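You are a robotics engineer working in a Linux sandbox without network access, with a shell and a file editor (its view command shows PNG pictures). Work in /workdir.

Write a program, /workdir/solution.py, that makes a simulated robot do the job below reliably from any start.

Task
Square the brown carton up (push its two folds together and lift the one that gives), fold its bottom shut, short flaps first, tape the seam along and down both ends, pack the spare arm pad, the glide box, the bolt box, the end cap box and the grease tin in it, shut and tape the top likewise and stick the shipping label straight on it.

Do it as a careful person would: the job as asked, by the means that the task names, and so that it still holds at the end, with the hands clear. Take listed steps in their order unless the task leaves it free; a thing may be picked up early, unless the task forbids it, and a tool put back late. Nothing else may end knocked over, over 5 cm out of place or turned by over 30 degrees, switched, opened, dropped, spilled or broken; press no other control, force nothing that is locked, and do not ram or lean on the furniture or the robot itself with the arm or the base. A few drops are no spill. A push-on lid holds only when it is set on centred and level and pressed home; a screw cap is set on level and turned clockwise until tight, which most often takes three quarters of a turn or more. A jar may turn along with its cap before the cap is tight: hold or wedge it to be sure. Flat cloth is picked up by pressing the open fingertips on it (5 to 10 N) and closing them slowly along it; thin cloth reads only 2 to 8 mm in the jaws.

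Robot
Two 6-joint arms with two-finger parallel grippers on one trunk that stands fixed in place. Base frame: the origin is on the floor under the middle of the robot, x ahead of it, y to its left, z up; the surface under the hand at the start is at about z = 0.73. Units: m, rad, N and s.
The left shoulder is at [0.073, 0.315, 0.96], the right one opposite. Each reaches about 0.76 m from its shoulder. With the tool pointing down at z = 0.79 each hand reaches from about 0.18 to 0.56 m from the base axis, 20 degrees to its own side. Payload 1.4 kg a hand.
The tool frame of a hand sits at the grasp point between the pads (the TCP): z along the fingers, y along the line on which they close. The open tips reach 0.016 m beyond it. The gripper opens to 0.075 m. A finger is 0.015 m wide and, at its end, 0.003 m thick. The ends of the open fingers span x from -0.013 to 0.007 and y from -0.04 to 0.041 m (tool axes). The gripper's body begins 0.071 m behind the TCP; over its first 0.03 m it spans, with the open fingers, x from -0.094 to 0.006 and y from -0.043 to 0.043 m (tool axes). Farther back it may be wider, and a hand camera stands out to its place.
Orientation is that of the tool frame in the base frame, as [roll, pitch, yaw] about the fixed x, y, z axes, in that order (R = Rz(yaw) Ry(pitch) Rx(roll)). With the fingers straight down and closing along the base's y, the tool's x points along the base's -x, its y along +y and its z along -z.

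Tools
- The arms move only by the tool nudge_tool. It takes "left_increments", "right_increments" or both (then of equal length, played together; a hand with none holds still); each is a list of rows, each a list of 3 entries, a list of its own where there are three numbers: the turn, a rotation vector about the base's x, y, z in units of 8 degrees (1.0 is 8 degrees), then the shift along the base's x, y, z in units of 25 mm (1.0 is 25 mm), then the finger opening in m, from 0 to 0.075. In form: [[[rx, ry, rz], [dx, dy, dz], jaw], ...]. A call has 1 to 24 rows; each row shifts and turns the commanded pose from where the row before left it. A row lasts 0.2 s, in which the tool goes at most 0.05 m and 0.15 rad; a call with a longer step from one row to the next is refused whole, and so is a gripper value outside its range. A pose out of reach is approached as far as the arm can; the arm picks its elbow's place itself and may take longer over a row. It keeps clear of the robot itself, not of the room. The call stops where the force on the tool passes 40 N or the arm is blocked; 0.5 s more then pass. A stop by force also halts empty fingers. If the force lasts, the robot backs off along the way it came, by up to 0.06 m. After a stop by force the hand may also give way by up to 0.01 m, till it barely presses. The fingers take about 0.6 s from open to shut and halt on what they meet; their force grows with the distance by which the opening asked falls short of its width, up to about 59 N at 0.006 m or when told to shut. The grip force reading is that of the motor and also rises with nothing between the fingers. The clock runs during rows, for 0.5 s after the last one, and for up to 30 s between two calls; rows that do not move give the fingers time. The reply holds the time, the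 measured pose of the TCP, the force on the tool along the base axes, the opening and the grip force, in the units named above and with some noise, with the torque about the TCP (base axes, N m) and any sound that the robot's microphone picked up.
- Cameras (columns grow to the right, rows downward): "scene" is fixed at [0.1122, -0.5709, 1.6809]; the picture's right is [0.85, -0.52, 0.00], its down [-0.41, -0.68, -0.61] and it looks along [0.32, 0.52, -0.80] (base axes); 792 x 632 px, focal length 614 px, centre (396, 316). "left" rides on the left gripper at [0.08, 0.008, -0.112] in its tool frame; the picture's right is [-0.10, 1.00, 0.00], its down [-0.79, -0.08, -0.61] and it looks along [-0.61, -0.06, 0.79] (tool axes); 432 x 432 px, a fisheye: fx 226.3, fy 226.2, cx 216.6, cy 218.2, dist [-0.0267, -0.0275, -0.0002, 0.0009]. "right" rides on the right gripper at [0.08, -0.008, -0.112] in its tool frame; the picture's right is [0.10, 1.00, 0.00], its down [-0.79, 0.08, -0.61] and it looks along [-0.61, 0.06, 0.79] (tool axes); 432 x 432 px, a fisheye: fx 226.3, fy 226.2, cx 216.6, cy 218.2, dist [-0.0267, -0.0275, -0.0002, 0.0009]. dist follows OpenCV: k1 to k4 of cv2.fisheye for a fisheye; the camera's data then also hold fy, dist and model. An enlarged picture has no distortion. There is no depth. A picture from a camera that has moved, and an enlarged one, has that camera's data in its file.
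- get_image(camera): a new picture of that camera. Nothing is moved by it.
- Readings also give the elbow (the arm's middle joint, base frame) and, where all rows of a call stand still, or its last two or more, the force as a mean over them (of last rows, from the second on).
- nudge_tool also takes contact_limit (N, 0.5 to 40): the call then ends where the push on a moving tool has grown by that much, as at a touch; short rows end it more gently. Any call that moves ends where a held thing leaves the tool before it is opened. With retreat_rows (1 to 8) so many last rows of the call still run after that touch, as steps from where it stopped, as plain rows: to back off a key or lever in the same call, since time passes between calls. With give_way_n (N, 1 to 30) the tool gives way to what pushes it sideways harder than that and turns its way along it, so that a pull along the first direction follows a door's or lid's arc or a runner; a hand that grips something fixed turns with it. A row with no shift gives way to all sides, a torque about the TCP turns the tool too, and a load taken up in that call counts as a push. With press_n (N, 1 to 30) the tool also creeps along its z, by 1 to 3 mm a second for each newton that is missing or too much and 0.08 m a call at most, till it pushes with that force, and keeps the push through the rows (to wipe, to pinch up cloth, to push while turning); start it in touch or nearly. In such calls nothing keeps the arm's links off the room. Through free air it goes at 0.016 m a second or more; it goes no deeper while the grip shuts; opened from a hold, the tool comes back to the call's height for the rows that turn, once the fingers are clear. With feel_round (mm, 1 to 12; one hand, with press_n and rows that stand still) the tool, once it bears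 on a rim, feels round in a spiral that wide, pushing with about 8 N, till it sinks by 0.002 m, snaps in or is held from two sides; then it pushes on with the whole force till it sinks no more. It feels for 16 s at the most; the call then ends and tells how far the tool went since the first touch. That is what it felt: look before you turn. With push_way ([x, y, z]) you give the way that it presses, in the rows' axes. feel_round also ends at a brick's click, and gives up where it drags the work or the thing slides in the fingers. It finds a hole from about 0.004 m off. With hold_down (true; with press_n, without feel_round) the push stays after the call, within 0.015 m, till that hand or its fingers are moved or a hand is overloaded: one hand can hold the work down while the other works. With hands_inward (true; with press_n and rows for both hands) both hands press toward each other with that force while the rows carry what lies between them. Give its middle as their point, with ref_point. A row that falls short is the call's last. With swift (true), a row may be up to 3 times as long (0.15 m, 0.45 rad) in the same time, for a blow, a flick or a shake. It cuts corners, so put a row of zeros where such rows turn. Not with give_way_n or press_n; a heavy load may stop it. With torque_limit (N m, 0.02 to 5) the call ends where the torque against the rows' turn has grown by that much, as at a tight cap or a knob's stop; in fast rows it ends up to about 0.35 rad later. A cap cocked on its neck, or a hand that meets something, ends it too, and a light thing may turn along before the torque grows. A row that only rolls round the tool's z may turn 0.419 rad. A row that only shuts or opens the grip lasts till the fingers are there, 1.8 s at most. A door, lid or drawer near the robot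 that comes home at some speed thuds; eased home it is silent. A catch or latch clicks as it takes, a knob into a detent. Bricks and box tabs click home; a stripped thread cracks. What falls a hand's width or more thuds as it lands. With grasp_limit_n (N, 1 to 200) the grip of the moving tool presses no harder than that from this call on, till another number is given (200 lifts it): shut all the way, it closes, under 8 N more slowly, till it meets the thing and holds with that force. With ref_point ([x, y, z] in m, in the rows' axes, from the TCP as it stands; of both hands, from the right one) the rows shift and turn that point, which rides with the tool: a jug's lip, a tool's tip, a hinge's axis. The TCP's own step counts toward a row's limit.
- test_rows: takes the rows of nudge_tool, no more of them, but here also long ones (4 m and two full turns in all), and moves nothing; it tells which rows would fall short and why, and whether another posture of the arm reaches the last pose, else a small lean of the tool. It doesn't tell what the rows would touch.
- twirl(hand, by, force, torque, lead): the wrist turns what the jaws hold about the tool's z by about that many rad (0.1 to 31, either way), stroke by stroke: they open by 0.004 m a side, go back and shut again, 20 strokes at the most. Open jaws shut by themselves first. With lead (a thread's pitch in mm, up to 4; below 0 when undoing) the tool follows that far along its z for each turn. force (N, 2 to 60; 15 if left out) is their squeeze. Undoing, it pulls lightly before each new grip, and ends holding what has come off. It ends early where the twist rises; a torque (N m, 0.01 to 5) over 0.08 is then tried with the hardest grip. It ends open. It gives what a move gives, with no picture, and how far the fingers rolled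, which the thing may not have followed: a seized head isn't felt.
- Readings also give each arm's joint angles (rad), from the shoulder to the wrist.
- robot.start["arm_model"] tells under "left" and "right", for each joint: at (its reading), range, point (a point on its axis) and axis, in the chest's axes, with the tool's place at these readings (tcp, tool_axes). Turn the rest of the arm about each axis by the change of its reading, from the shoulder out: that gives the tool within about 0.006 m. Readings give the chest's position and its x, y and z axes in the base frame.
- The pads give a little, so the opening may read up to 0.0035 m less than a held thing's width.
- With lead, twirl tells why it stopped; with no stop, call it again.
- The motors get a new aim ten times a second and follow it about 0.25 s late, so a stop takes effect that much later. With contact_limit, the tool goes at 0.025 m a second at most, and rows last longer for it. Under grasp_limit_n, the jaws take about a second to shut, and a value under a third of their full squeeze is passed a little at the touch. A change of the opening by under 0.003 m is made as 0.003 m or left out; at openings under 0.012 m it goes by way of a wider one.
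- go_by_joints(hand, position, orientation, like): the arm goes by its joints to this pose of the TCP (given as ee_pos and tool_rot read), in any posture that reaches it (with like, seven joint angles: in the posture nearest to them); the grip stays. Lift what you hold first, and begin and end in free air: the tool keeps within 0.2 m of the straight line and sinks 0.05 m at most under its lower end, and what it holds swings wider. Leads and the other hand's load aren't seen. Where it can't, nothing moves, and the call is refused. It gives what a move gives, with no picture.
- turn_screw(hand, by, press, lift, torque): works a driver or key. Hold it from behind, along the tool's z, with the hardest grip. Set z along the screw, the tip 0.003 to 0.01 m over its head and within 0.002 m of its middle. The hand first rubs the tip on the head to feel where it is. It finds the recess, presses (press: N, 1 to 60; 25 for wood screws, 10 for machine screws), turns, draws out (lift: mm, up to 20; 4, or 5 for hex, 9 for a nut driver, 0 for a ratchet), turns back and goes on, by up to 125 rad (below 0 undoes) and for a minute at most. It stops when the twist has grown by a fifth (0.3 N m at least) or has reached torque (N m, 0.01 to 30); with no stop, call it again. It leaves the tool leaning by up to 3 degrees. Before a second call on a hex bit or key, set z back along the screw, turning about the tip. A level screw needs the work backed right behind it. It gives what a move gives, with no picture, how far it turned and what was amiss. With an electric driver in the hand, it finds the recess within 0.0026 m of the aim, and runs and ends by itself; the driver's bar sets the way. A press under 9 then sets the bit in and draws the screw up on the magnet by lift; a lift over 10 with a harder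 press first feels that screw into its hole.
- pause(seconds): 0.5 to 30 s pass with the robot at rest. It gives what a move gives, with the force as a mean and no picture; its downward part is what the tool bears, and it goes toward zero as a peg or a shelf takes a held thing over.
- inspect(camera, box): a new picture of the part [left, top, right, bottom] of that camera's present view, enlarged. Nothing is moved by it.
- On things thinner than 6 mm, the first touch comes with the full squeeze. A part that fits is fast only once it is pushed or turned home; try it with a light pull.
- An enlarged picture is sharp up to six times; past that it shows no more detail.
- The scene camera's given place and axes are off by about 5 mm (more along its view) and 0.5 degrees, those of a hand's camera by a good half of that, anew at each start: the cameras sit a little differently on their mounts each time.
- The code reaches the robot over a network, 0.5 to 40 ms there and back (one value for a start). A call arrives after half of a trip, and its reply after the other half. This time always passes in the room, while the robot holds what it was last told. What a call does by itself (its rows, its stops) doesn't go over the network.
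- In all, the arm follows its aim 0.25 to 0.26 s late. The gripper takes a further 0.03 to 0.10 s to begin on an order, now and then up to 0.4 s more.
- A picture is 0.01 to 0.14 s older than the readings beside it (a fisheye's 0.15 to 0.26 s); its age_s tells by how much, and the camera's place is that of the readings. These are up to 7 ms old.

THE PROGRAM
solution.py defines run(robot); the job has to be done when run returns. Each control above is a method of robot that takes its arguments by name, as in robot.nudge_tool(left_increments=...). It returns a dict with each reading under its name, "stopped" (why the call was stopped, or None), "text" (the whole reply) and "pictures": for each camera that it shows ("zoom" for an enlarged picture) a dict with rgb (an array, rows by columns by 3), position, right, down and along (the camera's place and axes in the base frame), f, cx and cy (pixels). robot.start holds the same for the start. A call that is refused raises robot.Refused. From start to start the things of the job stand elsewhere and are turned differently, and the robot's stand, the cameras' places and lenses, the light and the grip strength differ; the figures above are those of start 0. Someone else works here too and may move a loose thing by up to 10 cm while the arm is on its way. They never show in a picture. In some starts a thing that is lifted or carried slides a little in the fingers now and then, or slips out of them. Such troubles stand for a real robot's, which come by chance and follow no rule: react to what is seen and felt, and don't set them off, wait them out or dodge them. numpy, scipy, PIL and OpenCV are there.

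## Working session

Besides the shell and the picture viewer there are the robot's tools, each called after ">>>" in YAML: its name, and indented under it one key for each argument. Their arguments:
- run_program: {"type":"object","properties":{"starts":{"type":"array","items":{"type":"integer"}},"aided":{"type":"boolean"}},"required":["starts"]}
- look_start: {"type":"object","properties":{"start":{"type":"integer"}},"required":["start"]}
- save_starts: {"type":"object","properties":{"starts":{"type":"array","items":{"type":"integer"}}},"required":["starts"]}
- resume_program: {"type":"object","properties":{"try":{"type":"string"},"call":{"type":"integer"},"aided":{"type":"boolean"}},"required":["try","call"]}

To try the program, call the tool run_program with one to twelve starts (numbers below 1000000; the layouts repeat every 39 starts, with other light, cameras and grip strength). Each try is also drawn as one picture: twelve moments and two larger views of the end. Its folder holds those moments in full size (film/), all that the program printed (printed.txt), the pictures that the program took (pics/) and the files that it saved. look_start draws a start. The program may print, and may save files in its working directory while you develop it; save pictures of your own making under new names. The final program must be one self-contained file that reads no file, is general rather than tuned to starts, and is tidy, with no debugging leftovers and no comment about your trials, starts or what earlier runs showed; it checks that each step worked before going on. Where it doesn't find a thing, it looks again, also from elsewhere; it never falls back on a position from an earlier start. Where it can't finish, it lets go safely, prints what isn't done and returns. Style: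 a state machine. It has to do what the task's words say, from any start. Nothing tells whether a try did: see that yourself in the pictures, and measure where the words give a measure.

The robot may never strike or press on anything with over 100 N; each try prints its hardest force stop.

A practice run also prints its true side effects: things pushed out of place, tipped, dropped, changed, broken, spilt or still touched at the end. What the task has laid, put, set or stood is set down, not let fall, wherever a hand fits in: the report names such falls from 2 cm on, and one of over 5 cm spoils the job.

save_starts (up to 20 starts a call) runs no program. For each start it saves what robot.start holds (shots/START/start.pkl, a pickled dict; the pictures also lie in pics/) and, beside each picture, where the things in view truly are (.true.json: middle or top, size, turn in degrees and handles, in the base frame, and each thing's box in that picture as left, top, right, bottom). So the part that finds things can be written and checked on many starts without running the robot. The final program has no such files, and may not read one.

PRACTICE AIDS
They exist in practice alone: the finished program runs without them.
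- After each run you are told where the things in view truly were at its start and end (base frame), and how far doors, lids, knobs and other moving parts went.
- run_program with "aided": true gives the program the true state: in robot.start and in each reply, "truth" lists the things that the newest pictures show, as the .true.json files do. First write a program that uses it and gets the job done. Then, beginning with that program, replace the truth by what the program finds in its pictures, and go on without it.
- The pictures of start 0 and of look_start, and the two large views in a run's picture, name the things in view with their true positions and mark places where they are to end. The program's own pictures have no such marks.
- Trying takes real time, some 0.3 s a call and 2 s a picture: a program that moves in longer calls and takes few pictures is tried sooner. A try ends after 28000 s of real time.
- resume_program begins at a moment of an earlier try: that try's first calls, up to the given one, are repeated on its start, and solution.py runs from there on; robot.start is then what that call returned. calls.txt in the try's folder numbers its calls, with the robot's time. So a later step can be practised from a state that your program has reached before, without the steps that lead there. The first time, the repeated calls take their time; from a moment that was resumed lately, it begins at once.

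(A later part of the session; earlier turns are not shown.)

```bash
cd /workdir; sed -n 726,993p src/job.py; cat src/poses.py
```

```text
    def fetch_board(self):
        """Brings the carton and the order board to where the left hand reaches straight down to both."""
        left, things = self.arms['left'], self.eyes.things
        self.park('left')
        board = self.look_at_board(things['order board'])
        self.home.setdefault('order board', board)
        grips = [[things[name] @ grip for grip in packing_grips(name)] for name in self.unpacked()]
        rim = np.pad(edge_points(box(shift(0, 0, 0.02), (WIDTH + 2 * CARD, 2 * END, 0.03), BROWN), 0.02)[0], ((0, 0), (0, 1)))

        def ease(pull, others=()):
            return min(0.13, *(max(left.ease(shift(-pull * X) @ grip, others) for grip in ways) for ways in grips))

        def room(place):
            around = placed(shift(-pull * X) @ board, SHAPES['order board']) + self.eyes.parts('carton')
            return min(4 * clearance(moved(place, rim), around) + 0.05, ease(pull, self.eyes.carton._replace(place=place).parts()))

        pull = max(np.arange(0, 0.25, 0.01), key=ease)
        pull += 0.025 * (pull > 0)
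        self.slide(max((level(0.375, y, (49 + 100 * y) * DEG) for y in np.linspace(0.04, -0.05, 10)), key=room))
        self.park('right')
        self.move_board(shift(-pull * X) @ board)
        return 'pack'

    def pack(self):
        """Takes the next thing from the order board and sets it in the carton."""
        arms, eyes, arm, name = self.arms, self.eyes, self.arms['left'], self.unpacked()[0]
        if not arm.held:
            self.take('left', name, packing_grips(name))

        def spot():
            place = eyes.carton.place @ shift(PACKING[name][0] + 2 * CARD * Z)
            return level(*place[:2, 3], heading(place @ tool(0 * Z, -Z, Y) @ arm.held.pose), place[2, 3])

        def over(pose, *heights):
            return [arm.above(pose, TABLE + z - pose[2, 3]) for z in heights]

        self.travel(dict(left=over(spot() @ inv(arm.held.pose), 0.24)[0]))
        views = self.carton_views(*HANDS)
        eyes.find_held('left', views[1:2])
        eyes.find_carton(views, flaps=0.05)
        arms.move(dict(left=over(spot() @ inv(arm.held.pose), 0.24, 0.21)))
        arms.settle('left')
        arms.move(dict(left=over(spot() @ inv(arm.held.pose), 0.18, 0.15, 0.125)), 0.018)
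        self.put('left', spot(), 0.01)
        arms.move(dict(left=over(arm.goal, 0.125, 0.15, 0.18)), 0.02)
        inside = eyes.look('left')
        arms.move(dict(left=over(arm.goal, 0.23)))
        pose, met = eyes.adjust(SHAPES[name], eyes.things[name], (0.01, 0.01, 0.003, 0, 0, 0.12), inside, name, NEAR_SPREADS)
        note('packed', met=met, thing=(name, pose))  # dev
        if met < HARDLY_MET:
            pose = inv(eyes.carton.place) @ eyes.things[name]
            eyes.things[name] = self.look_at_carton(*HANDS, flaps=0.1).place @ pose
            if not eyes.in_carton(eyes.find(name, inside + eyes.look('left'))):
                raise Trouble(f"the {name} isn't in the carton")
        return self.count_load('pack')

    def count_load(self, more):
        """Takes what was seen inside the carton as packed, and names the state for more of that, or the one after."""
        eyes = self.eyes
        for name in self.unpacked():
            if eyes.in_carton(eyes.things[name]):
                eyes.load[name] = inv(eyes.carton.place) @ eyes.things.pop(name)
                self.done.add(f'pack the {name}')
        return more if self.unpacked() else 'return_board'

    def return_board(self):
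        """Pushes the order board back, and slides the carton to the station."""
        self.look_at_board(self.eyes.things['order board'])
        self.move_board(self.home['order board'])
        self.done.add('put the order board back')
        self.slide(self.station())
        return 'fold_short'

    def turn_carton(self):
        """Turns the carton's seam toward the robot, as the label will lie in the hand."""
        y = np.clip(self.corridor(0.48)[1, 3], -0.06, 0.04)
        self.slide(level(0.48, y, (98 + 100 * y) * DEG))
        self.park('left')
        return 'return_gun'

    def return_gun(self):
        """Turns the gun back to how it lay."""
        self.move_gun(self.home['gun'], [CARRYING_GRIP])
        self.done.add('put the tape gun back')
        return 'draw_label'

    def draw_label(self):
        """Pinches the label's free end and draws it off its feeder."""
        arms, eyes, label = self.arms, self.eyes, self.eyes.things['label']
        slope = max((20, 28, 36, 44), key=lambda slope: min(0.1, *(
            arms['right'].ease(on_label(label, back, -0.01, slope), eyes.parts('label')) for back in (0, 0.045))))

        def at(back, up):
            return on_label(label, back, up, slope)

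        self.travel(dict(right=at(0.045, 0.015)), dict(right=0.03))
        label = self.look_at('label', 'right')
        for back in (0.03, 0.0):
            arms.move(dict(right=at(back, -0.02 * np.sin(slope * DEG))), 0.01)
            arms.settle('right')
        arms.stay(5, jaws=dict(right=0), grasp_limit_n=20)
        say('pinch slope %d' % slope, 'right')  # dev
        arms.move(dict(right=[at(0.02, 0.012), at(0.04, 0.035)]), 0.008)
        arms.move(dict(right=at(0.04, 0.1)))
        views = eyes.overlook(label[:3, 3], 0.2) + eyes.look('right')
        if eyes.adjust(SHAPES['label'], label, (0.005, 0.005, 0, 0, 0, 0.05), views, 'label')[1] > WELL_MET:
            raise Trouble('the jaws missed the label')
        arms['right'].held = held = Held('label', inv(on_label(np.eye(4), 0, 0, 0)), cover(SHAPES['label'][0]), 0, 0)
        self.home['label'] = at(0, 0) @ held.pose
        return 'lay_label'

    def lay_label(self):
        """Lays the label on the carton beside the seam, and lets go of it once the other hand holds it down."""
        arms, eyes = self.arms, self.eyes

        def spot():
            return eyes.carton.centre() @ shift(-0.044, 0, LID) @ turn(-np.pi / 2 * Z)

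        def at(back, up):
            return on_label(spot() @ trim, back, up, 28)

        def tip(aside, up):
            return arms['left'].eased(lambda lean: slanted('left', spot(), (0.03, aside, up), lean, 40, Y))

        trim = np.eye(4)
        self.go_to_carton(dict(left=tip(0.06, 0.07), right=at(0, 0.085)), SHUT)
        for last in (False, True):
            arms.move(dict(right=at(-0.018, 0.06)), 0.015)
            arms.settle('right')
            peek('over', 0.15)  # dev
            arms.move(dict(right=[at(-0.006, 0.03), at(0, 0.001)]), 0.008)
            say('down', 'right')  # dev
            views = eyes.overlook(spot()[:3, 3], 0.15) + eyes.look('left')
            label, met = eyes.adjust(LABEL_AHEAD, spot(), (0.012, 0.012, 0.002, 0, 0, 0.12), views, 'label', NEAR_SPREADS)
            note('laid', met=met, thing=('label', label), views=views, off=(inv(spot()) @ label)[:3, 3] * 1000, turn=heading(inv(spot()) @ label) / DEG)  # dev
            if last or met < BARELY_MET or pieces_between(label, spot(), 0.016, 5 * DEG) == 1:
                break
            trim = inv(level(*label[:2, 3], heading(label), spot()[2, 3])) @ spot()
            arms.move(dict(right=[at(-0.006, 0.03), at(-0.018, 0.06)]), 0.008)
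            self.look_at_carton(*HANDS)
        arms.move(dict(left=[tip(0, 0.03), tip(0, 0.012), tip(0, -0.002)]), 0.015)
        arms.stay(3, pushes=dict(left=-6 * Z))
        peek('tacked', 0.15)  # dev
        eyes.things['label'], arms['right'].held = spot(), None
        arms.stay(3, jaws=dict(right=0.008))
        arms.move(dict(right=[at(0.03, 0.003), at(0.04, 0.05)]), 0.008)
        peek('let go', 0.15)  # dev
        arms.move(dict(left=[tip(0, 0.015), tip(0.03, 0.07)]), pushes=dict(left=0 * Z))
        self.park('left')
        return 'press_label'

    def press_label(self):
        """Presses the label down from end to end, and checks that it sits straight."""
        arms, eyes = self.arms, self.eyes

        def tips(along, height):
            return arms['right'].eased(lambda lean: slanted('right', eyes.things['label'], (along, 0, height), lean, 0))

        self.travel(dict(right=tips(0, 0.06)), dict(right=0.045))
        with suppress(Trouble):
            self.look_at('label', 'right')
        for along in (0, 0.042, -0.042):
            arms.move(dict(right=[tips(along, 0.015), tips(along, -0.002)]), 0.015)
            arms.stay(3, pushes=dict(right=-8 * Z))
            arms.move(dict(right=tips(along, 0.015)), pushes=dict(right=0 * Z))
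        self.park(*HANDS)
        if abs((inv(self.look_at_carton(*HANDS).place) @ eyes.things['label'])[0, 0]) > np.sin(10 * DEG):
            print("The label doesn't sit straight.")
        self.done.add('stick the label on')
        return None

    def let_go(self):
        """Takes the pushes off, lets go of all but a thing that is still held, and draws the hands back."""
        arms, eyes = self.arms, self.eyes
        with suppress(Trouble):
            arms.ease_off(*HANDS)
        arms.wait(1)
        for hand, arm in arms.arm.items():
            if arm.held and abs(arms.opening(hand) - arm.held.width) > 0.008:
                pose = arms.pose(hand) @ arm.held.pose
                eyes.things[arm.held.name] = level(*pose[:2, 3], heading(pose), TABLE + BOARD)
                eyes.missing.add(arm.held.name)
                arm.held = None
            arm.point = TIP * Z
        with suppress(Trouble):
            arms.stay(3, jaws={h: arms[h].jaw if arms[h].held else min(arms.opening(h) + 0.012, 0.075) for h in HANDS})
        for hand, arm in arms.arm.items():
            if pieces_between(arm.goal, park(hand), 0.03, 0.3) > 1:
                back = arm.eased(lambda way: arm.above(arm.goal @ shift(0, 0, -way), 0.015), (0.03, 0.02, 0.01, 0), 0.06)
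                with suppress(Trouble):
                    arms.move({hand: [back, arm.above(back, 0.07)]}, 0.02)

    def search(self, name):
        """Looks for a thing from several places, and farther round."""
        eyes = self.eyes
        x, y, _ = eyes.things[name][:3, 3]
        hand = 'left' if y > 0 else 'right'
        views = eyes.overlook(vec(x, y, TABLE), 0.35) + eyes.look(hand)
        for aside in () if self.arms[hand].held else (0.08, -0.08):
            point = (np.clip(x, 0.33, 0.45), SIDE[hand] * np.clip(abs(y) + aside, 0.1, 0.5), 0.99)
            self.travel({hand: self.arms[hand].eased(lambda lean: slanted(hand, np.eye(4), point, 14 + lean, 0))}, {hand: 0.075})
            views += eyes.overlook(vec(x, y, TABLE), 0.35) + eyes.look(hand)
        eyes.find(name, views, sure=False, reach=0.22)

    def recover(self):
        """After trouble: gets the hands clear, finds how things stand now, and goes on from there."""
        eyes, state = self.eyes, self.failed
        self.let_go()
        self.park(*HANDS)
        if state == 'survey':
            return state
        for name in sorted(eyes.missing):
            self.search(name)
        if state in ('centre', 'squeeze', 'square_up', 'stand_up'):
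            return self.take_stock()
        if state == 'turn_over':
            return 'fetch_board' if self.is_upright() else state
        if state in ('fold_short', 'fold_long'):
            self.look_at_flaps(0.15)
        self.look_at_carton(*HANDS, flaps=0.15)
        if state == 'pack' and not self.arms['left'].held:
            return self.count_load('fetch_board')
        return 'lay_gun' if state in ('tape', 'return_gun') else state

    def take_stock(self):
        """Finds how far the carton has been opened, and names the step that comes next."""
        carton = self.eyes.carton
        guesses = [carton._replace(stance=LYING, opening=a * DEG) for a in (2, 20, 45, 70, 90)]
        if self.failed == 'stand_up':
            guesses.append(Carton(self.station(), ON_FLAPS, np.pi / 2, np.zeros(4)))
        carton = self.look_at_carton(*HANDS, guesses=guesses, opening=0.15)
        if carton.stance == ON_FLAPS:
            return 'fold_short'
        if carton.opening < 10 * DEG:
            self.expect(opening=FLAT)
            return 'centre'
        return 'square_up' if carton.opening < 60 * DEG else 'stand_up'

    def give_up(self):
        """Sets down what the hands hold where it came from, and takes them away."""
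        self.let_go()
        for hand, arm in self.arms.arm.items():
            if arm.held:
                name = arm.held.name
                place = self.gun_rest() if name == 'gun' else self.home[name]
                self.travel({hand: arm.above(place @ inv(arm.held.pose), 0.05)})
                self.put(hand, place, 0.02)
                self.arms.move({hand: arm.above(arm.goal, 0.08)})
        self.park(*HANDS)


def run(robot):
    job, state = Job(robot), 'survey'
    job, state = spy(job, state)  # dev
    while state:
        try:
            following = getattr(job, state)()
            job.tries[state] = 0
        except Trouble as trouble:
            print(f'{state}: {trouble}')
            peek('TROUBLE %s %s' % (state, trouble))  # dev
            job.tries[state] += 1
            job.failed = job.failed if state == 'recover' else state
            following = None if state == 'give_up' else 'give_up' if job.tries[state] > RETRIES else 'recover'
        state = following
        state = mark(state)  # dev
    undone = [step for step in STEPS if step not in job.done]
    print('Not done: ' + ', '.join(undone) + '.' if undone else 'The job is done.')


# ---------------------------------------------------------------- where the hands go

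LEFT_FOLD, RIGHT_FOLD = LENGTH / 2, -LENGTH / 2 - WIDTH
LID, END, CRADLE_JAW, PINCH_DEPTH = CREASES[0] + CARD, LENGTH / 2 + CARD, 0.06, 0.018
PINCHED = CREASES[1] + FLAP - PINCH_DEPTH
CARRYING_GRIP = tool((-0.075, -0.015, -0.004), (np.tan(10 * DEG), 0, -1), -X)
TAPING_GRIP = tool((-0.075, -0.015, -0.004), (np.tan(12 * DEG), 0, -1), X)
GUN_BALLS = np.vstack([chain((-0.14, -0.015, 0), (-0.03, -0.015, 0), 0.019, 6),
                       chain(ROLLER - 0.016 * Z, ROLLER + 0.016 * Z, 0.014, 3), [[0.11, -0.025, 0, 0.028]],
                       [(0.036 + 0.03 * np.cos(a), 0.0095 + 0.03 * np.sin(a), 0, 0.028) for a in np.arange(8) * np.pi / 4]])
# Views for matching arms and cameras: the fingertips from the carton's middle, forward lean, inward tilt, roll.
SURVEY = (((-0.03, 0.17, 0.045), 10, 30, 0), ((0.0, 0.13, 0.12), 20, 40, 85), ((0.0, 0.26, 0.16), 10, -15, -70),
          ((-0.06, 0.14, 0.17), 55, 10, 20), ((-0.02, 0.33, 0.15), 10, 0, 10))


def slanted(hand, place, point, lean, tilt, camera=-X):
    """Fingertips at a point of a place, pointing down, ahead by lean and toward the other hand by tilt (degrees)."""
    return place @ poke(point, (np.tan(lean * DEG), -SIDE[hand] * np.tan(tilt * DEG), -1), camera)


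def park(hand):
    return slanted(hand, np.eye(4), (0.335, SIDE[hand] * 0.42, 0.985), 14, 6)


def survey_pose(hand, middle, view, more):
    (x, y, z), lean, tilt, roll = view
    pose = slanted(hand, level(np.clip(middle[0], 0.42, 0.44), middle[1], 0), (x, SIDE[hand] * y, z), lean + more, tilt)
    return pose @ turn(SIDE[hand] * roll * DEG * Z)


def right_fold(opening):
    """How far the right fold goes left and up as the lying carton opens (degrees)."""
    a = opening * DEG
    return WIDTH * vec(0, np.cos(FLAT) - np.cos(a), np.sin(a) - np.sin(FLAT)) - CARD * np.sin(a) * Y


def cradle(place, opening, lean, out=0.0):
    """The right hand's open jaws over the lying carton's upper right corner."""
    tilt = np.interp(opening, (40, 93, 111), (25, 32, 6))
    sin, cos = np.sin(tilt * DEG), np.cos(tilt * DEG)
    sunk = np.interp(opening, (60, 90, 93, 111), (CRADLE_JAW * sin * sin / cos, 0, 0, -0.009))
    corner = vec(0, RIGHT_FOLD, 0.014) + right_fold(opening)
    return slanted('right', place, corner + (0, CRADLE_JAW / 2 * cos + sunk - out, -CRADLE_JAW / 2 * sin), lean, tilt)


def pinch(hand, middle, opening, slope, depth=PINCH_DEPTH):
    """Jaws round the edge of a short flap of the open tube, sloping down to the front wall by so many degrees."""
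    wall = middle @ wall_frames(opening)[2 - SIDE[hand]]
    way = vec(np.cos(slope * DEG), -SIDE[hand] * np.sin(slope * DEG), 0)
    return wall @ poke((depth - CREASES[1] - FLAP, 0, 0), way, -SIDE[hand] * Y)


def tipped(start, end, angle, lift):
    """The tube's middle on its way from lying at start to standing at end, as it turns over its far flaps' edges."""
    first, a = apply(start, -PINCHED * X), angle * DEG
    spot = [np.interp(angle, (0, 50, 90), way) for way in zip(first, (0.375, end[1, 3]), end[:2, 3])]
    yaw = np.interp(angle, (0, 50, 90), (heading(start), 0, heading(end)))
    z = TABLE + (PINCHED + CREASES[0] + FLAP) * np.sin(a) + (WIDTH / 2 + CARD) * np.cos(a) + lift
    return level(spot[0], spot[1], yaw, z) @ turn(a * Y) @ shift(PINCHED * X)


def on_flap(angle, reach, half, crease, off):
    """How far from the standing carton's middle, and how high over it, fingertips are that touch a flap."""
    sin, cos = np.sin(angle * DEG), np.cos(angle * DEG)
    return half - reach * sin + off * cos, crease + reach * cos + off * sin


def flap_under(hand, centre, short, tip):
    """The angle of the flap under a hand's fingertips, and how far they are from its crease."""
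    point = apply(inv(centre), tip)
    inward, up = (WIDTH, LENGTH)[short] / 2 - SIDE[hand] * point[short], point[2] - CREASES[short]
    reach = np.hypot(inward, up)
    return (np.arctan2(inward, up) + np.arcsin(min(1, 0.007 / reach))) / DEG, reach


def on_short_flap(hand, centre, angle, reach, lean, off=0.007):
    """Fingertips on a short flap; as it goes down, the hand's camera swings outward, clear of the long flaps."""
    y, z = on_flap(angle, reach, LENGTH / 2, CREASES[1], off)
    tilts, roll = dict(left=((25, 25, 25, 24), 90), right=((10, 18, 25, 17), -75))[hand]
    swung = np.interp(angle, (45, 95), (0, 1))
    return slanted(hand, centre, (0.015 * (swung - 1), SIDE[hand] * y, z), lean, np.interp(angle, (0, 50, 90, 120), tilts),
                   rot(-swung * roll * DEG * Z) @ -X)


def on_long_flap(hand, centre, angle, reach, lean, off=0.007):
    """The left hand works the back flap and the right hand the front one."""
    x, z = on_flap(angle, reach, WIDTH / 2, CREASES[0], off)
    if hand == 'left':
        return slanted(hand, centre, (x, 0.06, z), lean, 45, Y)
    return slanted(hand, centre, (-x, 0.06, z), 35 + lean / 2, 30)


def on_both_flaps(centre, angle):
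    """The left hand's pose and opening for holding both long flaps down."""
    x, z = on_flap(angle, 0.064, WIDTH / 2, CREASES[0], 0.007)
    return slanted('left', centre, (0, 0.06, z), 0, 45, Y), min(0.075, 2 * x - 0.003)


def brace(centre, height):
    """The left fingertips on the shut carton, beside the gun's way."""
    return slanted('left', centre, (0.06, 0.08, LID + height), -35, 55, Y)


def rolling(centre, y, z, pitch):
    """The gun with its roller at a point over the seam, trailing its nose, which points down by so many degrees."""
    return centre @ shift(0, y, z) @ turn(-np.pi / 2 * Z) @ turn(pitch * DEG * Y) @ turn(np.pi / 2 * X) @ shift(-ROLLER)


def on_long_wall(hand, place, opening, height, swing, out=0.0):
    """Shut fingertips against the middle of a long wall of the standing carton, swung along it by so many degrees."""
    side, sin, cos = SIDE[hand], np.sin(50 * DEG), np.cos(50 * DEG)
    way = vec(-side * cos, -side * sin * np.sin(swing * DEG), -sin * np.cos(swing * DEG))
    point = side * (WIDTH / 2 * vec(np.sin(opening), -np.cos(opening), 0) + (0.009 + out) * X) + height * Z
    pose = place @ poke(point, way, -place[0, :3])
    return pose @ turn(dict(left=20, right=60)[hand] * DEG * Z)


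def on_label(label, back, up, slope):
    """Jaws round the label's near end, which they bend up by so many degrees, and drawn back and up with it."""
    return label @ shift(-0.019 - back, 0, up) @ turn(slope * DEG * Y) @ poke(-0.02 * X, (1, 0.14, 0), Y)
```

>>> save_starts:
  starts: [96,79,80]

```text
shots/96: start.pkl, pics/000_scene.true.json, pics/000_right.true.json, pics/000_left.true.json
shots/79: start.pkl, pics/000_scene.true.json, pics/000_right.true.json, pics/000_left.true.json
shots/80: start.pkl, pics/000_scene.true.json, pics/000_right.true.json, pics/000_left.true.json
```

```bash
cd /workdir; ls runs | tail -12; cat runs/098_start96/printed.txt | head -30; cat dev/t37.py; cat dev/build.py
```

```text
095_start82
096_start82
097_start58
097_start82
098_start79
098_start80
098_start91
098_start92
098_start93
098_start94
098_start95
098_start96
fold_long: the carton has been moved
fold_long: a hand can't reach its place
fold_long: a hand can't reach its place
fold_long: a hand can't reach its place
fold_long: a hand can't reach its place
Not done: fold the top shut, tape the top, put the tape gun back, stick the label on.
__name__='x'
exec(open('/workdir/dev/t14.py').read())
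j=Job(Fake(0)); arms=j.arms
def on_wall(hand,place,half,height,swing,out=0.0):
    side,sin,cos=SIDE[hand],np.sin(50*DEG),np.cos(50*DEG)
    way=vec(-side*cos,-side*sin*np.sin(swing*DEG),-sin*np.cos(swing*DEG))
    point=side*(half+0.009+out)*X+height*Z
    pose=place@poke(point,way,-place[0,:3])
    return pose@turn(dict(left=20,right=60)[hand]*DEG*Z)
def best(place,half,height):
    return min(max(min(arms[h].ease(on_wall(h,place,half,*e)) for e in ((height+0.02,s,0.03),(height,s))) for s in range(-60,100,10)) for h in HANDS)
for height in (0.08,0.15):
  for y in (-0.1,0.0,0.08):
    print('height',height,'y',y,' headings',*('%4d   '%a for a in range(0,121,12)))
    for x in (0.36,0.42,0.46,0.50,0.54,0.58):
        print('   x %.2f               '%x,*('%3.0f/%3.0f'%(100*best(level(x,y,a*DEG),WIDTH/2,height),100*best(level(x,y,(a+(90 if a<60 else -90))*DEG),LENGTH/2,height)) for a in range(0,121,12)))
"""build.py final | build.py [stop=STATE] [resume=RUN:STATE] [NAME=python] [extra=file]"""
import sys,glob,pickle,base64,os
R='/workdir/'; args=dict(a.split('=',1) for a in sys.argv[1:] if '=' in a)
src=''.join(open(R+'src/%s.py'%f).read() for f in('head','geometry','shapes','body','vision','arms','eyes','poses','job') if os.path.exists(R+'src/%s.py'%f))
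if 'final' in sys.argv: src=''.join(l for l in src.splitlines(True) if not l.rstrip().endswith('# dev'))
else:
    src+=open(R+'dev/common.py').read()+open(R+'dev/spy.py').read()+'STOP=%r\nSTATE=None\n'%args.pop('stop',None)
    if 'resume' in args:
        run,name=args.pop('resume').split(':'); run=glob.glob(R+'runs/%s*'%run)[0]; st=pickle.load(open(run+'/marks.pkl','rb'))[name]
        src+='STATE=pickle.loads(base64.b64decode(%r))\n'%base64.b64encode(pickle.dumps(st)); src+='array=np.array;METAS=%r\n'%{c:{k:v for k,v in p.items() if k!='rgb'}|{'shape':p['rgb'].shape} for c,p in pickle.load(open(R+'shots/%s/start.pkl'%run.split('start')[-1],'rb'))['pictures'].items()}; print('resume',os.path.basename(run),'call',st['n'])
    if 'extra' in args: src+=open(args.pop('extra')).read()
    src+=''.join('%s=%s\n'%kv for kv in args.items())
compile(src,'solution.py','exec'); open(R+'solution.py','w').write(src)
```

```bash
cd /workdir; cat src/eyes.py
```

```text
# ---------------------------------------------------------------- knowing where things are

ITEMS = ('spare arm pad', 'glide box', 'bolt box', 'end cap box', 'grease tin')
CAMERAS = ('scene',) + HANDS
STRAY_SIGMA = vec(0.007, 0.005, 0.004, 0.05, 0.02, 0.04, 0.003, 0.004, 0.002)
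SCENE_SIGMA, MOUNT_SIGMA = vec(0.005, 0.005, 0.008, 0.009, 0.009, 0.009), vec(0.002, 0.002, 0.004, 0.005, 0.005, 0.005)
WRIST_LEVER = 0.21
FLAT = 2 * DEG
SPREADS, NEAR_SPREADS = (12, 9, 6, 4, 3, 2, 1.5, 1.3), (12, 9, 6, 4, 3, 3)
WELL_MET, BARELY_MET, HARDLY_MET = 0.45, 0.25, 0.18

Held = namedtuple('Held', 'name pose balls weight width')


class Eyes:
    """Keeps the places of the carton and the other things, and brings them up to date from pictures."""

    def __init__(self, robot, arms):
        self.robot, self.arms = robot, arms
        self.mount = {camera: np.zeros(6) for camera in CAMERAS}
        self.likely = {camera: (np.zeros(6), MOUNT_SIGMA if camera in HANDS else SCENE_SIGMA) for camera in CAMERAS}
        self.fitting = {hand: inv(read_pose(robot.start, hand)) @ View(robot.start['pictures'][hand]).pose for hand in HANDS}
        self.scene = View(robot.start['pictures']['scene'])
        self.grey, self.things, self.load, self.missing = {}, {}, {}, set()
        self.carton, self.leaflet = None, []

    def camera_pose(self, view, stray, mount):
        if view.camera == 'scene':
            return nudged(view.pose_told, mount)
        return nudged(self.arms[view.camera].true_pose(view.angles, stray) @ self.fitting[view.camera], mount)

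    def look(self, *cameras):
        return [self.view_of(camera, self.robot.get_image(camera=camera)['pictures'][camera]) for camera in cameras]

    def overlook(self, point, radius):
        """The fixed camera's enlarged picture of what lies round a point."""
        size = vec(*self.scene.free.shape[::-1])
        half = np.minimum(radius * self.scene.focal / np.linalg.norm(point - self.scene.pose[:3, 3]), size / 2 - 1)
        middle = np.clip(self.scene.project(point)[0], half, size - half)
        corners = np.r_[middle - half, middle + half].astype(int).tolist()
        return [self.view_of('scene', self.robot.inspect(camera='scene', box=corners)['pictures']['zoom'])]

    def view_of(self, camera, picture):
        """A picture with its camera's true pose, its colours balanced and the arms masked."""
        view = View(picture)
        view.camera, view.pose_told, stray = camera, view.pose, None
        if camera in HANDS:
            view.angles, stray = inverse(camera, view.pose @ inv(self.fitting[camera]))[0], self.arms[camera].stray
        view.pose = self.camera_pose(view, stray, self.mount[camera])
        view.trust = min(1.0, (700 / view.focal[0]) ** 1.5)
        for hand in HANDS:
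            angles, jaw = self.arms.read(hand), self.arms.opening(hand)
            balls = self.arms[hand].balls(angles, jaw, False)
            view.hide_balls(balls[:WRIST_BALLS] if hand == camera else balls, 0.008)
            for hull in hand_hulls(jaw, 0.0025) if hand == camera else ():
                view.hide(apply(self.arms.pose(hand), hull))
        if camera not in self.grey:
            self.grey[camera] = view.table_grey()
        view.tints -= self.grey[camera]
        return view

    def parts(self, *but):
        """All that is known to be there, the held things too, but for those named."""
        poses = dict(self.things)
        poses.update({name: self.carton.place @ pose for name, pose in self.load.items() if 'carton' not in but})
        poses.update({arm.held.name: self.arms.pose(arm.hand) @ arm.held.pose for arm in self.arms.arm.values() if arm.held})
        parts = [part for name, pose in poses.items() if name not in but for part in placed(pose, SHAPES[name])]
        return parts + (self.carton.parts() if self.carton and 'carton' not in but else [])

    @staticmethod
    def hunt(shape, guess, views, reach, swing):
        """The pose near a guess at which a shape lies best over its colours, and its score."""
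        sectors, found = int(np.ceil(swing / 0.4)) or 1, []
        for yaw in np.linspace(-swing, swing, 2 * sectors + 1)[1::2]:
            pose = slid(guess, (0, 0, yaw))
            move, score = search(placed(pose, shape), pose[:3, 3], views, reach, swing / sectors)
            found.append((slid(pose, move), score))
        return max(found, key=lambda pair: pair[1])

    def first_look(self, views):
        """Finds the carton and the boards roughly, each in the picture that shows it best."""
        flat = Carton(np.eye(4), LYING, FLAT, np.zeros(4))
        wanted = {'carton': (flat.parts(), level(0.45, 0.08, 0), 0.22, 0.8),
                  'order board': (SHAPES['order board'], level(0.52, 0.36, 0), 0.22, 0.6),
                  'packing board': (SHAPES['packing board'], level(0.52, -0.38, 0), 0.22, 0.6)}
        for name, (shape, guess, reach, swing) in wanted.items():
            found = [(self.hunt(shape, guess, [view], reach, swing), view.camera) for view in views]
            (pose, score), _ = max(found, key=lambda one: one[0][1] * (1.5 if one[1] == 'scene' else 1))
            if score < 0.15:
                raise Trouble(f"can't see the {name}")
            self.things[name] = pose
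        self.carton = flat._replace(place=self.things.pop('carton'))

    def find_small_things(self, views):
        """Finds what lies on the two boards."""
        order, packing = (raised(self.things[name], BOARD) for name in ('order board', 'packing board'))
        wanted = {name: (SHAPES[name], order, 0 if SHAPES[name][0].disc else np.pi / 2) for name in ITEMS}
        wanted['gun'] = (SHAPES['gun'], raised(packing, GUN_HEIGHT), 0.8)
        wanted['feeder'] = (SHAPES['feeder'] + placed(LABEL_ON_FEEDER, SHAPES['label']), packing, 0.8)
        for name, (shape, guess, swing) in wanted.items():
            self.things[name], score = self.hunt(shape, guess, views, 0.18, swing)
            if score < 0.02:
                raise Trouble(f"can't see the {name}")
        self.things['label'] = self.things['feeder'] @ LABEL_ON_FEEDER

    def find_leaflet(self, clearest, views):
        """Finds the leaflet that stands behind the carton, if there is one."""
        guess, _ = self.hunt(DRAWINGS, level(0.73, 0, 0), clearest, 0.22, 0.4)
        pose, met = self.adjust(LEAFLET, guess, (0.015, 0.015, 0, 0, 0, 0.12), views)
        note('leaflet', met=met, at=list(pose[:2, 3]), turn=heading(pose) / DEG)  # dev
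        self.leaflet = placed(pose, LEAFLET) if met > BARELY_MET else []

    def sight_fingertips(self, hand, views):
        """Learns where a hand's camera sits from where the open fingertips show: they stay dark in all its pictures."""
        views, seen = [view for view in views if view.camera == hand], []
        light = np.max([np.exp(view.tints[..., 2]) for view in views], 0)
        for u, v in views[0].project(OPEN_TIPS, self.fitting[hand]).astype(int) - 20:
            patch = cv2.resize(light[v:v + 40, u:u + 40], None, fx=4, fy=4, interpolation=cv2.INTER_CUBIC)
            blobs = cv2.connectedComponents((patch < np.percentile(patch, (3, 60)).mean()).astype(np.uint8))[1]
            rows, columns = np.nonzero(blobs == np.bincount(blobs[-1], blobs[-1] > 0).argmax())
            seen.append((u + (columns[rows < rows.min() + 8].mean() - 1.5) / 4, v + rows.min() / 4 - 0.5))

        def misfit(x):
            return np.r_[(views[0].project(OPEN_TIPS, nudged(self.fitting[hand], x * MOUNT_SIGMA)) - seen).ravel() / 0.3, x]

        best = least_squares(misfit, np.zeros(6))
        if best.cost < 16:
            self.likely[hand] = (best.x * MOUNT_SIGMA, MOUNT_SIGMA * (0.1, 0.1, 0.1, 1, 1, 1))

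    def calibrate(self, views, spreads):
        """Fits the strays of the arms, the mounts of the cameras and the places of all things to the pictures."""
        names, carton = list(self.things), self.carton.parts()

        def unpack(x):
            strays = dict(zip(HANDS, x[:18].reshape(2, 9) + np.outer(x[[3, 12]], WRIST_LEVER * np.eye(9)[6])))
            return strays, dict(zip(CAMERAS, x[18:36].reshape(3, 6))), x[36:].reshape(-1, 3)

        def build(x):
            strays, mounts, moves = unpack(x)
            parts = placed(slid(self.carton.place, moves[0]) @ inv(self.carton.place), carton)
            for name, move in zip(names, moves[1:]):
                parts += placed(slid(self.things[name], move), SHAPES[name])
            return parts, [self.camera_pose(view, strays.get(view.camera), mounts[view.camera]) for view in views]

        strays = [self.arms[hand].stray - self.arms[hand].stray[3] * WRIST_LEVER * np.eye(9)[6] for hand in HANDS]
        x = np.concatenate(strays + [self.mount[camera] for camera in CAMERAS] + [np.zeros(3 + 3 * len(names))])
        likely, sigma = np.hstack([(0 * STRAY_SIGMA, STRAY_SIGMA)] * 2 + [self.likely[camera] for camera in CAMERAS]
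                                  + [((0, 0, 0), (0.03, 0.03, 0.1))] * (1 + len(names)))
        x, met = fit(build, x, sigma, views, spreads=spreads, spacing=0.015, likely=likely)
        strays, self.mount, moves = unpack(x)
        self.carton = self.carton._replace(place=slid(self.carton.place, moves[0]))
        self.things = {name: slid(self.things[name], move) for name, move in zip(names, moves[1:])}
        for hand in HANDS:
            self.arms[hand].set_stray(strays[hand])
        for view in views:
            view.pose = self.camera_pose(view, strays.get(view.camera), self.mount[view.camera])
        return met

    def fit_carton(self, guess, views, opening, flaps):
        """The carton near a guess that agrees best with the pictures; opening and flaps tell how unsure those are."""
        def carton(x):
            return Carton(slid(guess.place, x), guess.stance, guess.opening + x[3], guess.flaps + x[4:])

        sigma = np.r_[0.02, 0.02, 0.1, opening, np.ones(4) * flaps] + 1e-5
        x, met = fit(lambda x: (carton(x).parts(), [view.pose for view in views]), np.zeros(8), sigma, views,
                     self.parts('carton'), SPREADS)
        return carton(x), met

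    def find_carton(self, views, guesses=None, opening=0.0, flaps=0.02):
        """Brings the carton up to date, looking farther round if it isn't where it was thought to be."""
        guesses = guesses or [self.carton]
        found = [self.fit_carton(guess, views, opening, flaps) for guess in guesses]
        if max(met for _, met in found) < WELL_MET:
            for guess in guesses:
                place, _ = self.hunt(placed(inv(guess.place), guess.parts()), guess.place, views, 0.13, 0.8)
                found.append(self.fit_carton(guess._replace(place=place), views, opening, flaps))
        carton, met = max(found, key=lambda pair: pair[1])
        note('carton', met=[m for _, m in found], carton=carton, views=views)  # dev
        if met < BARELY_MET:
            raise Trouble("can't make out the carton")
        self.carton = carton
        return carton

    def find_long_flap(self, i, views):
        """Looks whether a long flap of the standing carton is clearly at another angle than it should be."""
        def carton(angle):
            return self.carton._replace(flaps=np.where(np.arange(4) == i, angle, self.carton.flaps))

        others, cameras = self.carton.parts() + self.parts('carton'), [view.pose for view in views]
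        del others[3 * i + 1]
        found = [fit(lambda x: ([carton(x).parts()[3 * i + 1]], cameras), [angle], [0.1], views, others, (6, 4, 2.5))
                 for angle in (self.carton.flaps[i], *np.arange(-40, 71, 10) * DEG)]
        angle, met = max(found, key=lambda pair: pair[1])
        note('long flap', was=self.carton.flaps[i] / DEG, got=angle / DEG, met=[found[0][1], met])  # dev
        if met > found[0][1] + 0.15:
            self.carton = carton(angle)
        return self.carton.flaps[i]

    def lean(self, height, views):
        """How far from upright the carton is that hangs between the fingertips, which are so high over its bottom."""
        left, right = map(self.arms.tip, HANDS)
        pivot = tool((left + right) / 2, np.cross(left - right, np.cross(Z, left - right)), left - right)
        shape = Carton(shift(-height * Z), ON_BOTTOM, np.pi / 2, np.zeros(4)).parts()
        found = [self.adjust(shape, pivot @ turn(a * DEG * X), (0.005, 0.01, 0.01, 0.15, 0.06, 0.06), views, 'carton')
                 for a in range(-135, 31, 15)]
        pose, met = max(found, key=lambda pair: pair[1])
        note('lean', met=[m for _, m in found], leans=[np.arccos(p[2, 2]) / DEG for p, _ in found], best=np.arccos(pose[2, 2]) / DEG, at=(inv(pivot) @ pose)[:3, 3] * 1000, carton=self.carton, views=views)  # dev
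        return np.arccos(pose[2, 2])

    def tape_on_top(self, views):
        """Whether the standing carton's taped end is up; if it isn't, the pictures show its inside there."""
        seam = apply(raised(self.carton.place, 2 * CREASES[0] + FLAP + CARD), np.linspace(-0.1 * Y, 0.1 * Y, 40))
        tints = np.vstack([tints[free] for tints, free in (view.sample(view.project(seam)) for view in views)])
        return 2 * likeness(tints, AMBER).sum() > likeness(tints, BROWN).sum()

    def adjust(self, shape, pose, sigma, views, but=None, spreads=SPREADS):
        """The pose near a guess at which a shape agrees best with the pictures; sigma goes by the guess's own axes."""
        cameras = [view.pose for view in views]
        x, met = fit(lambda x: (placed(nudged(pose, x), shape), cameras), np.zeros(6), np.add(sigma, 1e-5), views,
                     self.parts(but), spreads, 0.006)
        return nudged(pose, x), met

    def on_board(self, board, pose):
        return within(self.things[board], 2 * SHAPES[board][0].half[:2], pose)

    def in_carton(self, pose):
        return self.carton.stance == ON_BOTTOM and within(self.carton.place, (WIDTH, LENGTH), pose)

    def let_down(self, name, pose):
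        """A loose thing's pose, lying on the board or the table under it."""
        if name not in ITEMS + ('gun',) or self.in_carton(pose):
            return pose
        support = TABLE + BOARD * any(self.on_board(board, pose) for board in ('order board', 'packing board'))
        return level(*pose[:2, 3], heading(pose), support + GUN_HEIGHT * (name == 'gun'))

    def find(self, name, views, sure=True, reach=0.13):
        """Brings a thing's place up to date, looking farther round if it isn't where it was thought to be."""
        shape, guess, sigma = SHAPES[name], self.let_down(name, self.things[name]), (0.015, 0.015, 0.002, 0, 0, 0.12)
        found = [self.adjust(shape, guess, sigma, views, name)]
        if found[0][1] < WELL_MET or not sure:
            guess, _ = self.hunt(shape, guess, views, reach, {'grease tin': 0, 'gun': np.pi}.get(name, np.pi / 2))
            found.append(self.adjust(shape, self.let_down(name, guess), sigma, views, name))
        pose, met = max(found, key=lambda pair: pair[1])
        note('find', met=[m for _, m in found], thing=(name, pose), views=views)  # dev
        if met < BARELY_MET:
            self.missing.add(name)
            raise Trouble(f"can't make out the {name}")
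        self.missing.discard(name)
        self.things[name] = pose
        return pose

    def find_held(self, hand, views):
        """Brings up to date how a thing sits in the jaws: it may have slid or swivelled between them."""
        arm, tool_pose = self.arms[hand], self.arms.pose(hand)
        held, found = arm.held, []
        for swivel in (0, -0.18, 0.18, -0.4, 0.4):
            found.append(self.adjust(placed(held.pose, SHAPES[held.name]), tool_pose @ turn(swivel * Y),
                                     (0.008, 0.002, 0.008, 0.02, 0.1, 0.02), views, held.name, NEAR_SPREADS))
            if found[0][1] >= WELL_MET:
                break
        moved_tool, met = max(found, key=lambda pair: pair[1])
        note('held', met=[m for _, m in found], thing=(held.name, moved_tool @ held.pose), views=views, moved=(inv(tool_pose) @ moved_tool)[:3, 3] * 1000, turned=rotvec((inv(tool_pose) @ moved_tool)[:3, :3]) / DEG)  # dev
        if met >= HARDLY_MET:
            arm.held = held._replace(pose=inv(tool_pose) @ moved_tool @ held.pose)
        return met >= HARDLY_MET
```

```bash
cd /workdir; python3 dev/t37.py; dev/g 098_start96 'fold_short' 170 | tail -60 | cut -c1-170
```

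```text
height 0.08 y -0.1  headings    0      12      24      36      48      60      72      84      96     108     120   
   x 0.36                -350/ 58 -184/ 51   3/ 36  19/ 15  34/ -7  48/-724  56/-637  58/-511  57/-355  48/-164  33/  5
   x 0.42                -501/ 70 -335/ 66   0/ 52  29/ 39  52/-27  65/-874  69/-792  74/-668  70/-510  61/-315  51/  5
   x 0.46                -608/ 77 -438/ 69 -70/ 59  20/ 36  48/-104  71/-982  80/-903  82/-780  77/-620  69/-423  59/-63
   x 0.50                -720/ 78 -547/ 69 -150/ 52 -33/-21  40/-188  66/-1094  82/-1020  83/-898  77/-736  69/-536  48/-144
   x 0.54                -837/ 78 -661/ 63 -421/ 38 -112/-96  11/-277  60/-1212  79/-1143  82/-1021  73/-857  61/-654  37/-231
   x 0.58                -960/ 74 -781/ 58 -545/  7 -196/-177 -67/-373  52/-1336  75/-1271  80/-1151  73/-985  53/-776 -20/-324
height 0.08 y 0.0  headings    0      12      24      36      48      60      72      84      96     108     120   
   x 0.36                -274/ 50 -157/ 44 -22/ 34  13/ 15  34/ -7  48/-555  58/-501  58/-412  49/-298  44/-164  33/-12
   x 0.42                -419/ 67 -297/ 61 -152/ 52  23/ 36  52/ 17  65/-703  75/-654  68/-567  65/-449  61/-307  48/-141
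   x 0.46                -524/ 75 -398/ 69 -246/ 62  -2/ 48  39/-30  63/-807  75/-763  77/-678  74/-557  70/-409  59/-235
   x 0.50                -634/ 83 -505/ 78 -345/ 62  -2/ 38  28/-113  55/-917  75/-878  78/-794  79/-670  68/-518  61/-335
   x 0.54                -751/ 77 -618/ 72 -451/ 55 -80/-14  19/-202  47/-1033  71/-1000  73/-916  69/-790  70/-632  53/-440
   x 0.58                -873/ 73 -736/ 58 -562/ 35 -164/-95 -46/-297  40/-1152  66/-1125  70/-1044  63/-916  56/-752  35/-551
height 0.08 y 0.08  headings    0      12      24      36      48      60      72      84      96     108     120   
   x 0.36                -230/ 49 -141/ 37 -40/ 28   1/ 15  21/ -7  49/-441  58/-412  50/-352  49/-267  39/-164  30/-48
   x 0.42                -374/ 59 -279/ 53 -166/ 46 -34/ 35  32/ 17  56/-584  69/-563  67/-506  58/-417  54/-305  48/-175
   x 0.46                -478/ 70 -379/ 62 -259/ 56 -117/ 46  36/  3  60/-686  69/-671  65/-615  67/-524  63/-407  58/-268
   x 0.50                -587/ 72 -484/ 62 -358/ 63 -205/ 40  10/-79  50/-793  68/-785  68/-731  59/-637  60/-514  48/-366
   x 0.54                -702/ 64 -596/ 64 -462/ 51 -300/ 10   0/-168  40/-905  64/-904  60/-852  61/-757  50/-628  35/-471
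   x 0.58                -824/ 55 -714/ 54 -573/ 36 -400/-70 -50/-262  22/-1023  57/-1028  53/-979  53/-882  38/-747  17/-582
height 0.15 y -0.1  headings    0      12      24      36      48      60      72      84      96     108     120   
   x 0.36                -360/ 56 -193/ 51  12/ 37  26/ 16  40/  3  49/-736  56/-646  55/-520  55/-366  49/-173  34/ 11
   x 0.42                -509/ 70 -342/ 64   0/ 56  29/ 36  56/-34  69/-888  74/-803  70/-678  70/-520  66/-324  52/  5
   x 0.46                -616/ 73 -448/ 65 -49/ 48  20/ 29  48/-106  71/-995  82/-915  78/-791  72/-630  60/-431  48/-42
   x 0.50                -728/ 73 -559/ 61 -129/ 48 -12/-25  40/-190  66/-1109  83/-1032  82/-909  72/-746  61/-544  48/-123
   x 0.54                -846/ 74 -673/ 62 -425/ 38 -91/-100  29/-279  60/-1228  80/-1155  82/-1032  73/-867  61/-662  37/-210
   x 0.58                -970/ 74 -793/ 55 -550/  3 -175/-181 -47/-375  52/-1352  77/-1283  78/-1161  69/-994  53/-785 -23/-303
height 0.15 y 0.0  headings    0      12      24      36      48      60      72      84      96     108     120   
   x 0.36                -284/ 47 -168/ 44 -33/ 34  24/ 16  39/  3  51/-570  56/-512  55/-422  48/-308  45/-176  34/-24
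   x 0.42                -431/ 62 -308/ 59 -161/ 52  19/ 37  49/ 18  63/-719  70/-667  70/-578  62/-459  60/-318  52/-151
   x 0.46                -536/ 70 -408/ 67 -256/ 61  -2/ 49  39/-34  63/-825  74/-777  75/-688  70/-568  67/-421  61/-244
   x 0.50                -646/ 72 -515/ 72 -357/ 62  -2/ 38  28/-117  55/-935  71/-893  67/-805  68/-682  68/-529  61/-343
   x 0.54                -762/ 72 -627/ 72 -463/ 55 -59/-17  19/-206  47/-1051  67/-1014  69/-928  69/-802  62/-643  53/-449
   x 0.58                -885/ 73 -746/ 58 -575/ 35 -143/-98 -25/-301  40/-1172  66/-1141  68/-1057  58/-928  54/-763  35/-560
height 0.15 y 0.08  headings    0      12      24      36      48      60      72      84      96     108     120   
   x 0.36                -241/ 44 -152/ 37 -55/ 31   1/ 16  21/  3  49/-459  54/-427  47/-365  45/-279  39/-176  30/-60
   x 0.42                -386/ 57 -291/ 52 -177/ 47 -46/ 35  32/ 18  55/-604  69/-580  61/-519  57/-429  54/-317  48/-188
   x 0.46                -490/ 68 -391/ 60 -270/ 55 -128/ 46  23/  1  49/-705  63/-688  65/-629  56/-536  57/-419  58/-280
   x 0.50                -600/ 61 -497/ 62 -369/ 52 -216/ 32  10/-82  50/-813  64/-802  57/-745  59/-649  60/-526  48/-379
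   x 0.54                -716/ 64 -609/ 52 -474/ 43 -309/  9   0/-170  30/-924  57/-922  60/-866  50/-768  50/-640  35/-484
   x 0.58                -838/ 55 -727/ 41 -584/ 29 -409/-71 -29/-265  22/-1041  50/-1047  53/-994  41/-894  38/-760  17/-594
486    set l dp [1 0 7] F [ 0.1 -0.2 -2.5] jaw 39.0
490 packed met 0.73 end cap box at 0.349 -0.020 0.776 -39 err -0.0 3.0 2.9 mm 0.5 deg
490 == pack t=686
493 find met [0.61] grease tin at 0.444 0.235 0.742 -5 err -0.9 5.6 -0.5 mm -89.2 deg
497 find met [0.70] grease tin at 0.444 0.232 0.741 -5 err -1.2 2.4 -0.8 mm -89.2 deg
498    down l dp [3 0 1] F [-0.2 -0. -0.5] jaw 75.0
504 held met [0.76] moved [-2.1 -0. 2.3] turned [-0. 1. 0.] grease tin at 0.398 0.030 0.939 5 err 3.0 -2.3 -0.7 mm -89.6 deg
504 carton met [0.63] at 0.369 0.005 50 open 92 flaps -1/0/-1/1 err [-3.3 -0.1 0.9] 0.1 tilt -0 open 87.7 bot 90/90/90/90
511    set l dp [ 0 -3 1] F [ 0.4 0.2 -1.5] jaw 50.7
515 packed met 0.59 grease tin at 0.391 0.027 0.792 5 err -1.2 -1.1 1.3 mm 89.9 deg
515 == return_board t=718
517 find met [0.80 0.80] order board at 0.455 0.279 0.731 -6 err -5.2 1.0 0.6 mm 0.4 deg
521 carton met [0.69] at 0.370 0.006 50 open 92 flaps -2/1/-0/-0 err [-1.7 1.1 0.7] 0.2 tilt 0 open 87.7 bot 90/90/90/90
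536 carton met [0.80] at 0.459 -0.050 48 open 92 flaps -1/1/-1/-1 err [-0.7 -0.3 0.6] 0.2 tilt 0 open 87.7 bot 90/90/90/90
536 == fold_short t=739
540 carton met [0.66] at 0.458 -0.050 48 open 92 flaps -1/0/-1/-1 err [-1.8 0.1 0.7] 0.7 tilt 0 open 87.7 bot 90/90/90/90
543    stroke 18 18 tips 18 14 reach 67 68 T[0.459 -0.049 0.782] b-132 tilt -0 open 87.7 bot 90/90/90/90 top -1/11/-1/12 F [ 2 -3 -2] [-3 2 0]
545    stroke 45 45 tips 41 24 reach 55 60 T[0.459 -0.049 0.782] b-132 tilt -0 open 87.7 bot 90/90/90/90 top -1/20/-1/32 F [ 3 -4 -4] [-4 4 -4]
547    stroke 75 75 tips 75 81 reach 51 58 T[0.459 -0.049 0.782] b-132 tilt 0 open 87.7 bot 90/90/90/90 top -1/79/-1/66 F [ 2 -1 -4] [ 0 1 -1]
549    stroke 110 110 tips 110 108 reach 51 58 T[0.459 -0.049 0.782] b-132 tilt 0 open 87.7 bot 90/90/90/90 top -1/106/-1/106 F [ 1 1 -5] [ 1 1 -3]
551    stroke 140 140 tips 130 138 reach 58 51 T[0.459 -0.049 0.783] b-132 tilt 0 open 87.7 bot 90/90/90/90 top -1/133/-1/130 F [ 0 1 -4] [ 1 -1 -1]
553    bend 143 146 T[0.459 -0.049 0.783] b-132 tilt 0 open 87.7 bot 90/90/90/90 top -1/141/-1/144 F [-1 2 -3] [ 2 -2 -1]
555    bend 152 146 T[0.459 -0.049 0.782] b-132 tilt 0 open 87.7 bot 90/90/90/90 top -1/141/-1/154 F [-1 2 -3] [ 2 -2 -1]
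557    held T[0.459 -0.049 0.783] b-132 tilt 0 open 87.7 bot 90/90/90/90 top -1/141/-1/154 F [-1 2 -2] [ 2 -2 -2]
562 carton met [0.60] at 0.459 -0.049 48 open 93 flaps -0/93/-2/90 err [-0.3 0.3 0.9] 0.5 tilt 0 open 87.7 bot 90/90/90/90 top -1/90/-1/94
562 long flap was -1.72 got [-30.7] met [0.43 0.67]
562 long flap was -0.33 got [-0.7] met [0.77 0.77]
562 == fold_long t=797
566 carton met [0.18 0.53] at 0.470 -0.013 33 open 93 flaps -1/95/-31/90 err [-1.7 0.8 0.7] 0.4 tilt 0 open 87.7 bot 90/90/90/90 top -1/90/-3/94
567    TROUBLE fold_long the carton has been moved T[0.472 -0.014 0.782] b-148 tilt 0 open 87.7 bot 90/90/90/90 top -1/90/-3/94 F [ 3 -1 -4] [ 0 1 -1]
567 == recover t=803
576 carton met [0.66] at 0.473 -0.009 31 open 93 flaps -1/94/-1/89 err [-1. -0.3 0.9] 0.2 tilt 0 open 87.7 bot 90/90/90/90 top -1/90/-3/94
576 long flap was -1.37 got [-1.2] met [0.78 0.78]
576 long flap was -1.22 got [-1.3] met [0.78 0.78]
579 carton met [0.66] at 0.473 -0.009 31 open 93 flaps -1/95/-1/89 err [-0.7 -0.3 0.9] 0.2 tilt 0 open 87.7 bot 90/90/90/90 top -1/90/-3/94
579 == fold_long t=817
580    TROUBLE fold_long a hand can't reach its place T[0.474 -0.009 0.782] b-149 tilt 0 open 87.7 bot 90/90/90/90 top -1/90/-3/94 F [0 0 0] [0 1 1]
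580 == recover t=817
587 carton met [0.69] at 0.472 -0.008 31 open 93 flaps -1/94/-1/87 err [-1.8 1. 0.9] 0.1 tilt 0 open 87.7 bot 90/90/90/90 top -1/90/-3/94
587 long flap was -1.42 got [-1.4] met [0.81 0.81]
587 long flap was -1.17 got [-1.2] met [0.73 0.73]
590 carton met [0.67] at 0.472 -0.007 31 open 93 flaps -1/95/-1/87 err [-2.4 2. 0.9] 0.1 tilt 0 open 87.7 bot 90/90/90/90 top -1/90/-3/94
590 == fold_long t=825
591    TROUBLE fold_long a hand can't reach its place T[0.474 -0.009 0.782] b-149 tilt 0 open 87.7 bot 90/90/90/90 top -1/90/-3/94 F [0 0 0] [0 0 0]
591 == recover t=825
598 carton met [0.66] at 0.473 -0.009 31 open 93 flaps -1/94/-1/88 err [-1.1 0.2 0.9] 0.1 tilt 0 open 87.7 bot 90/90/90/90 top -1/90/-3/94
598 long flap was -1.35 got [-1.4] met [0.81 0.81]
598 long flap was -1.17 got [-1.] met [0.72 0.73]
601 carton met [0.66] at 0.473 -0.009 31 open 93 flaps -1/95/-1/88 err [-1.2 0.4 0.9] 0.1 tilt 0 open 87.7 bot 90/90/90/90 top -1/90/-3/94
601 == fold_long t=832
602    TROUBLE fold_long a hand can't reach its place T[0.474 -0.009 0.782] b-149 tilt 0 open 87.7 bot 90/90/90/90 top -1/90/-3/94 F [0 0 0] [ 1 0 -1]
602 == recover t=832
609 carton met [0.67] at 0.472 -0.009 31 open 93 flaps -1/94/-1/88 err [-1.6 0.7 0.9] 0.1 tilt 0 open 87.7 bot 90/90/90/90 top -1/90/-3/94
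609 long flap was -1.24 got [-1.3] met [0.81 0.81]
609 long flap was -1.14 got [-1.1] met [0.75 0.75]
612 carton met [0.66] at 0.472 -0.008 31 open 93 flaps -1/95/-1/87 err [-1.6 0.9 0.9] 0.1 tilt 0 open 87.7 bot 90/90/90/90 top -1/90/-3/94
612 == fold_long t=840
613    TROUBLE fold_long a hand can't reach its place T[0.474 -0.009 0.782] b-149 tilt 0 open 87.7 bot 90/90/90/90 top -1/90/-3/94 F [0 0 0] [ 1 0 -3]
613 == give_up t=840
617 == None t=848 rss 296
```

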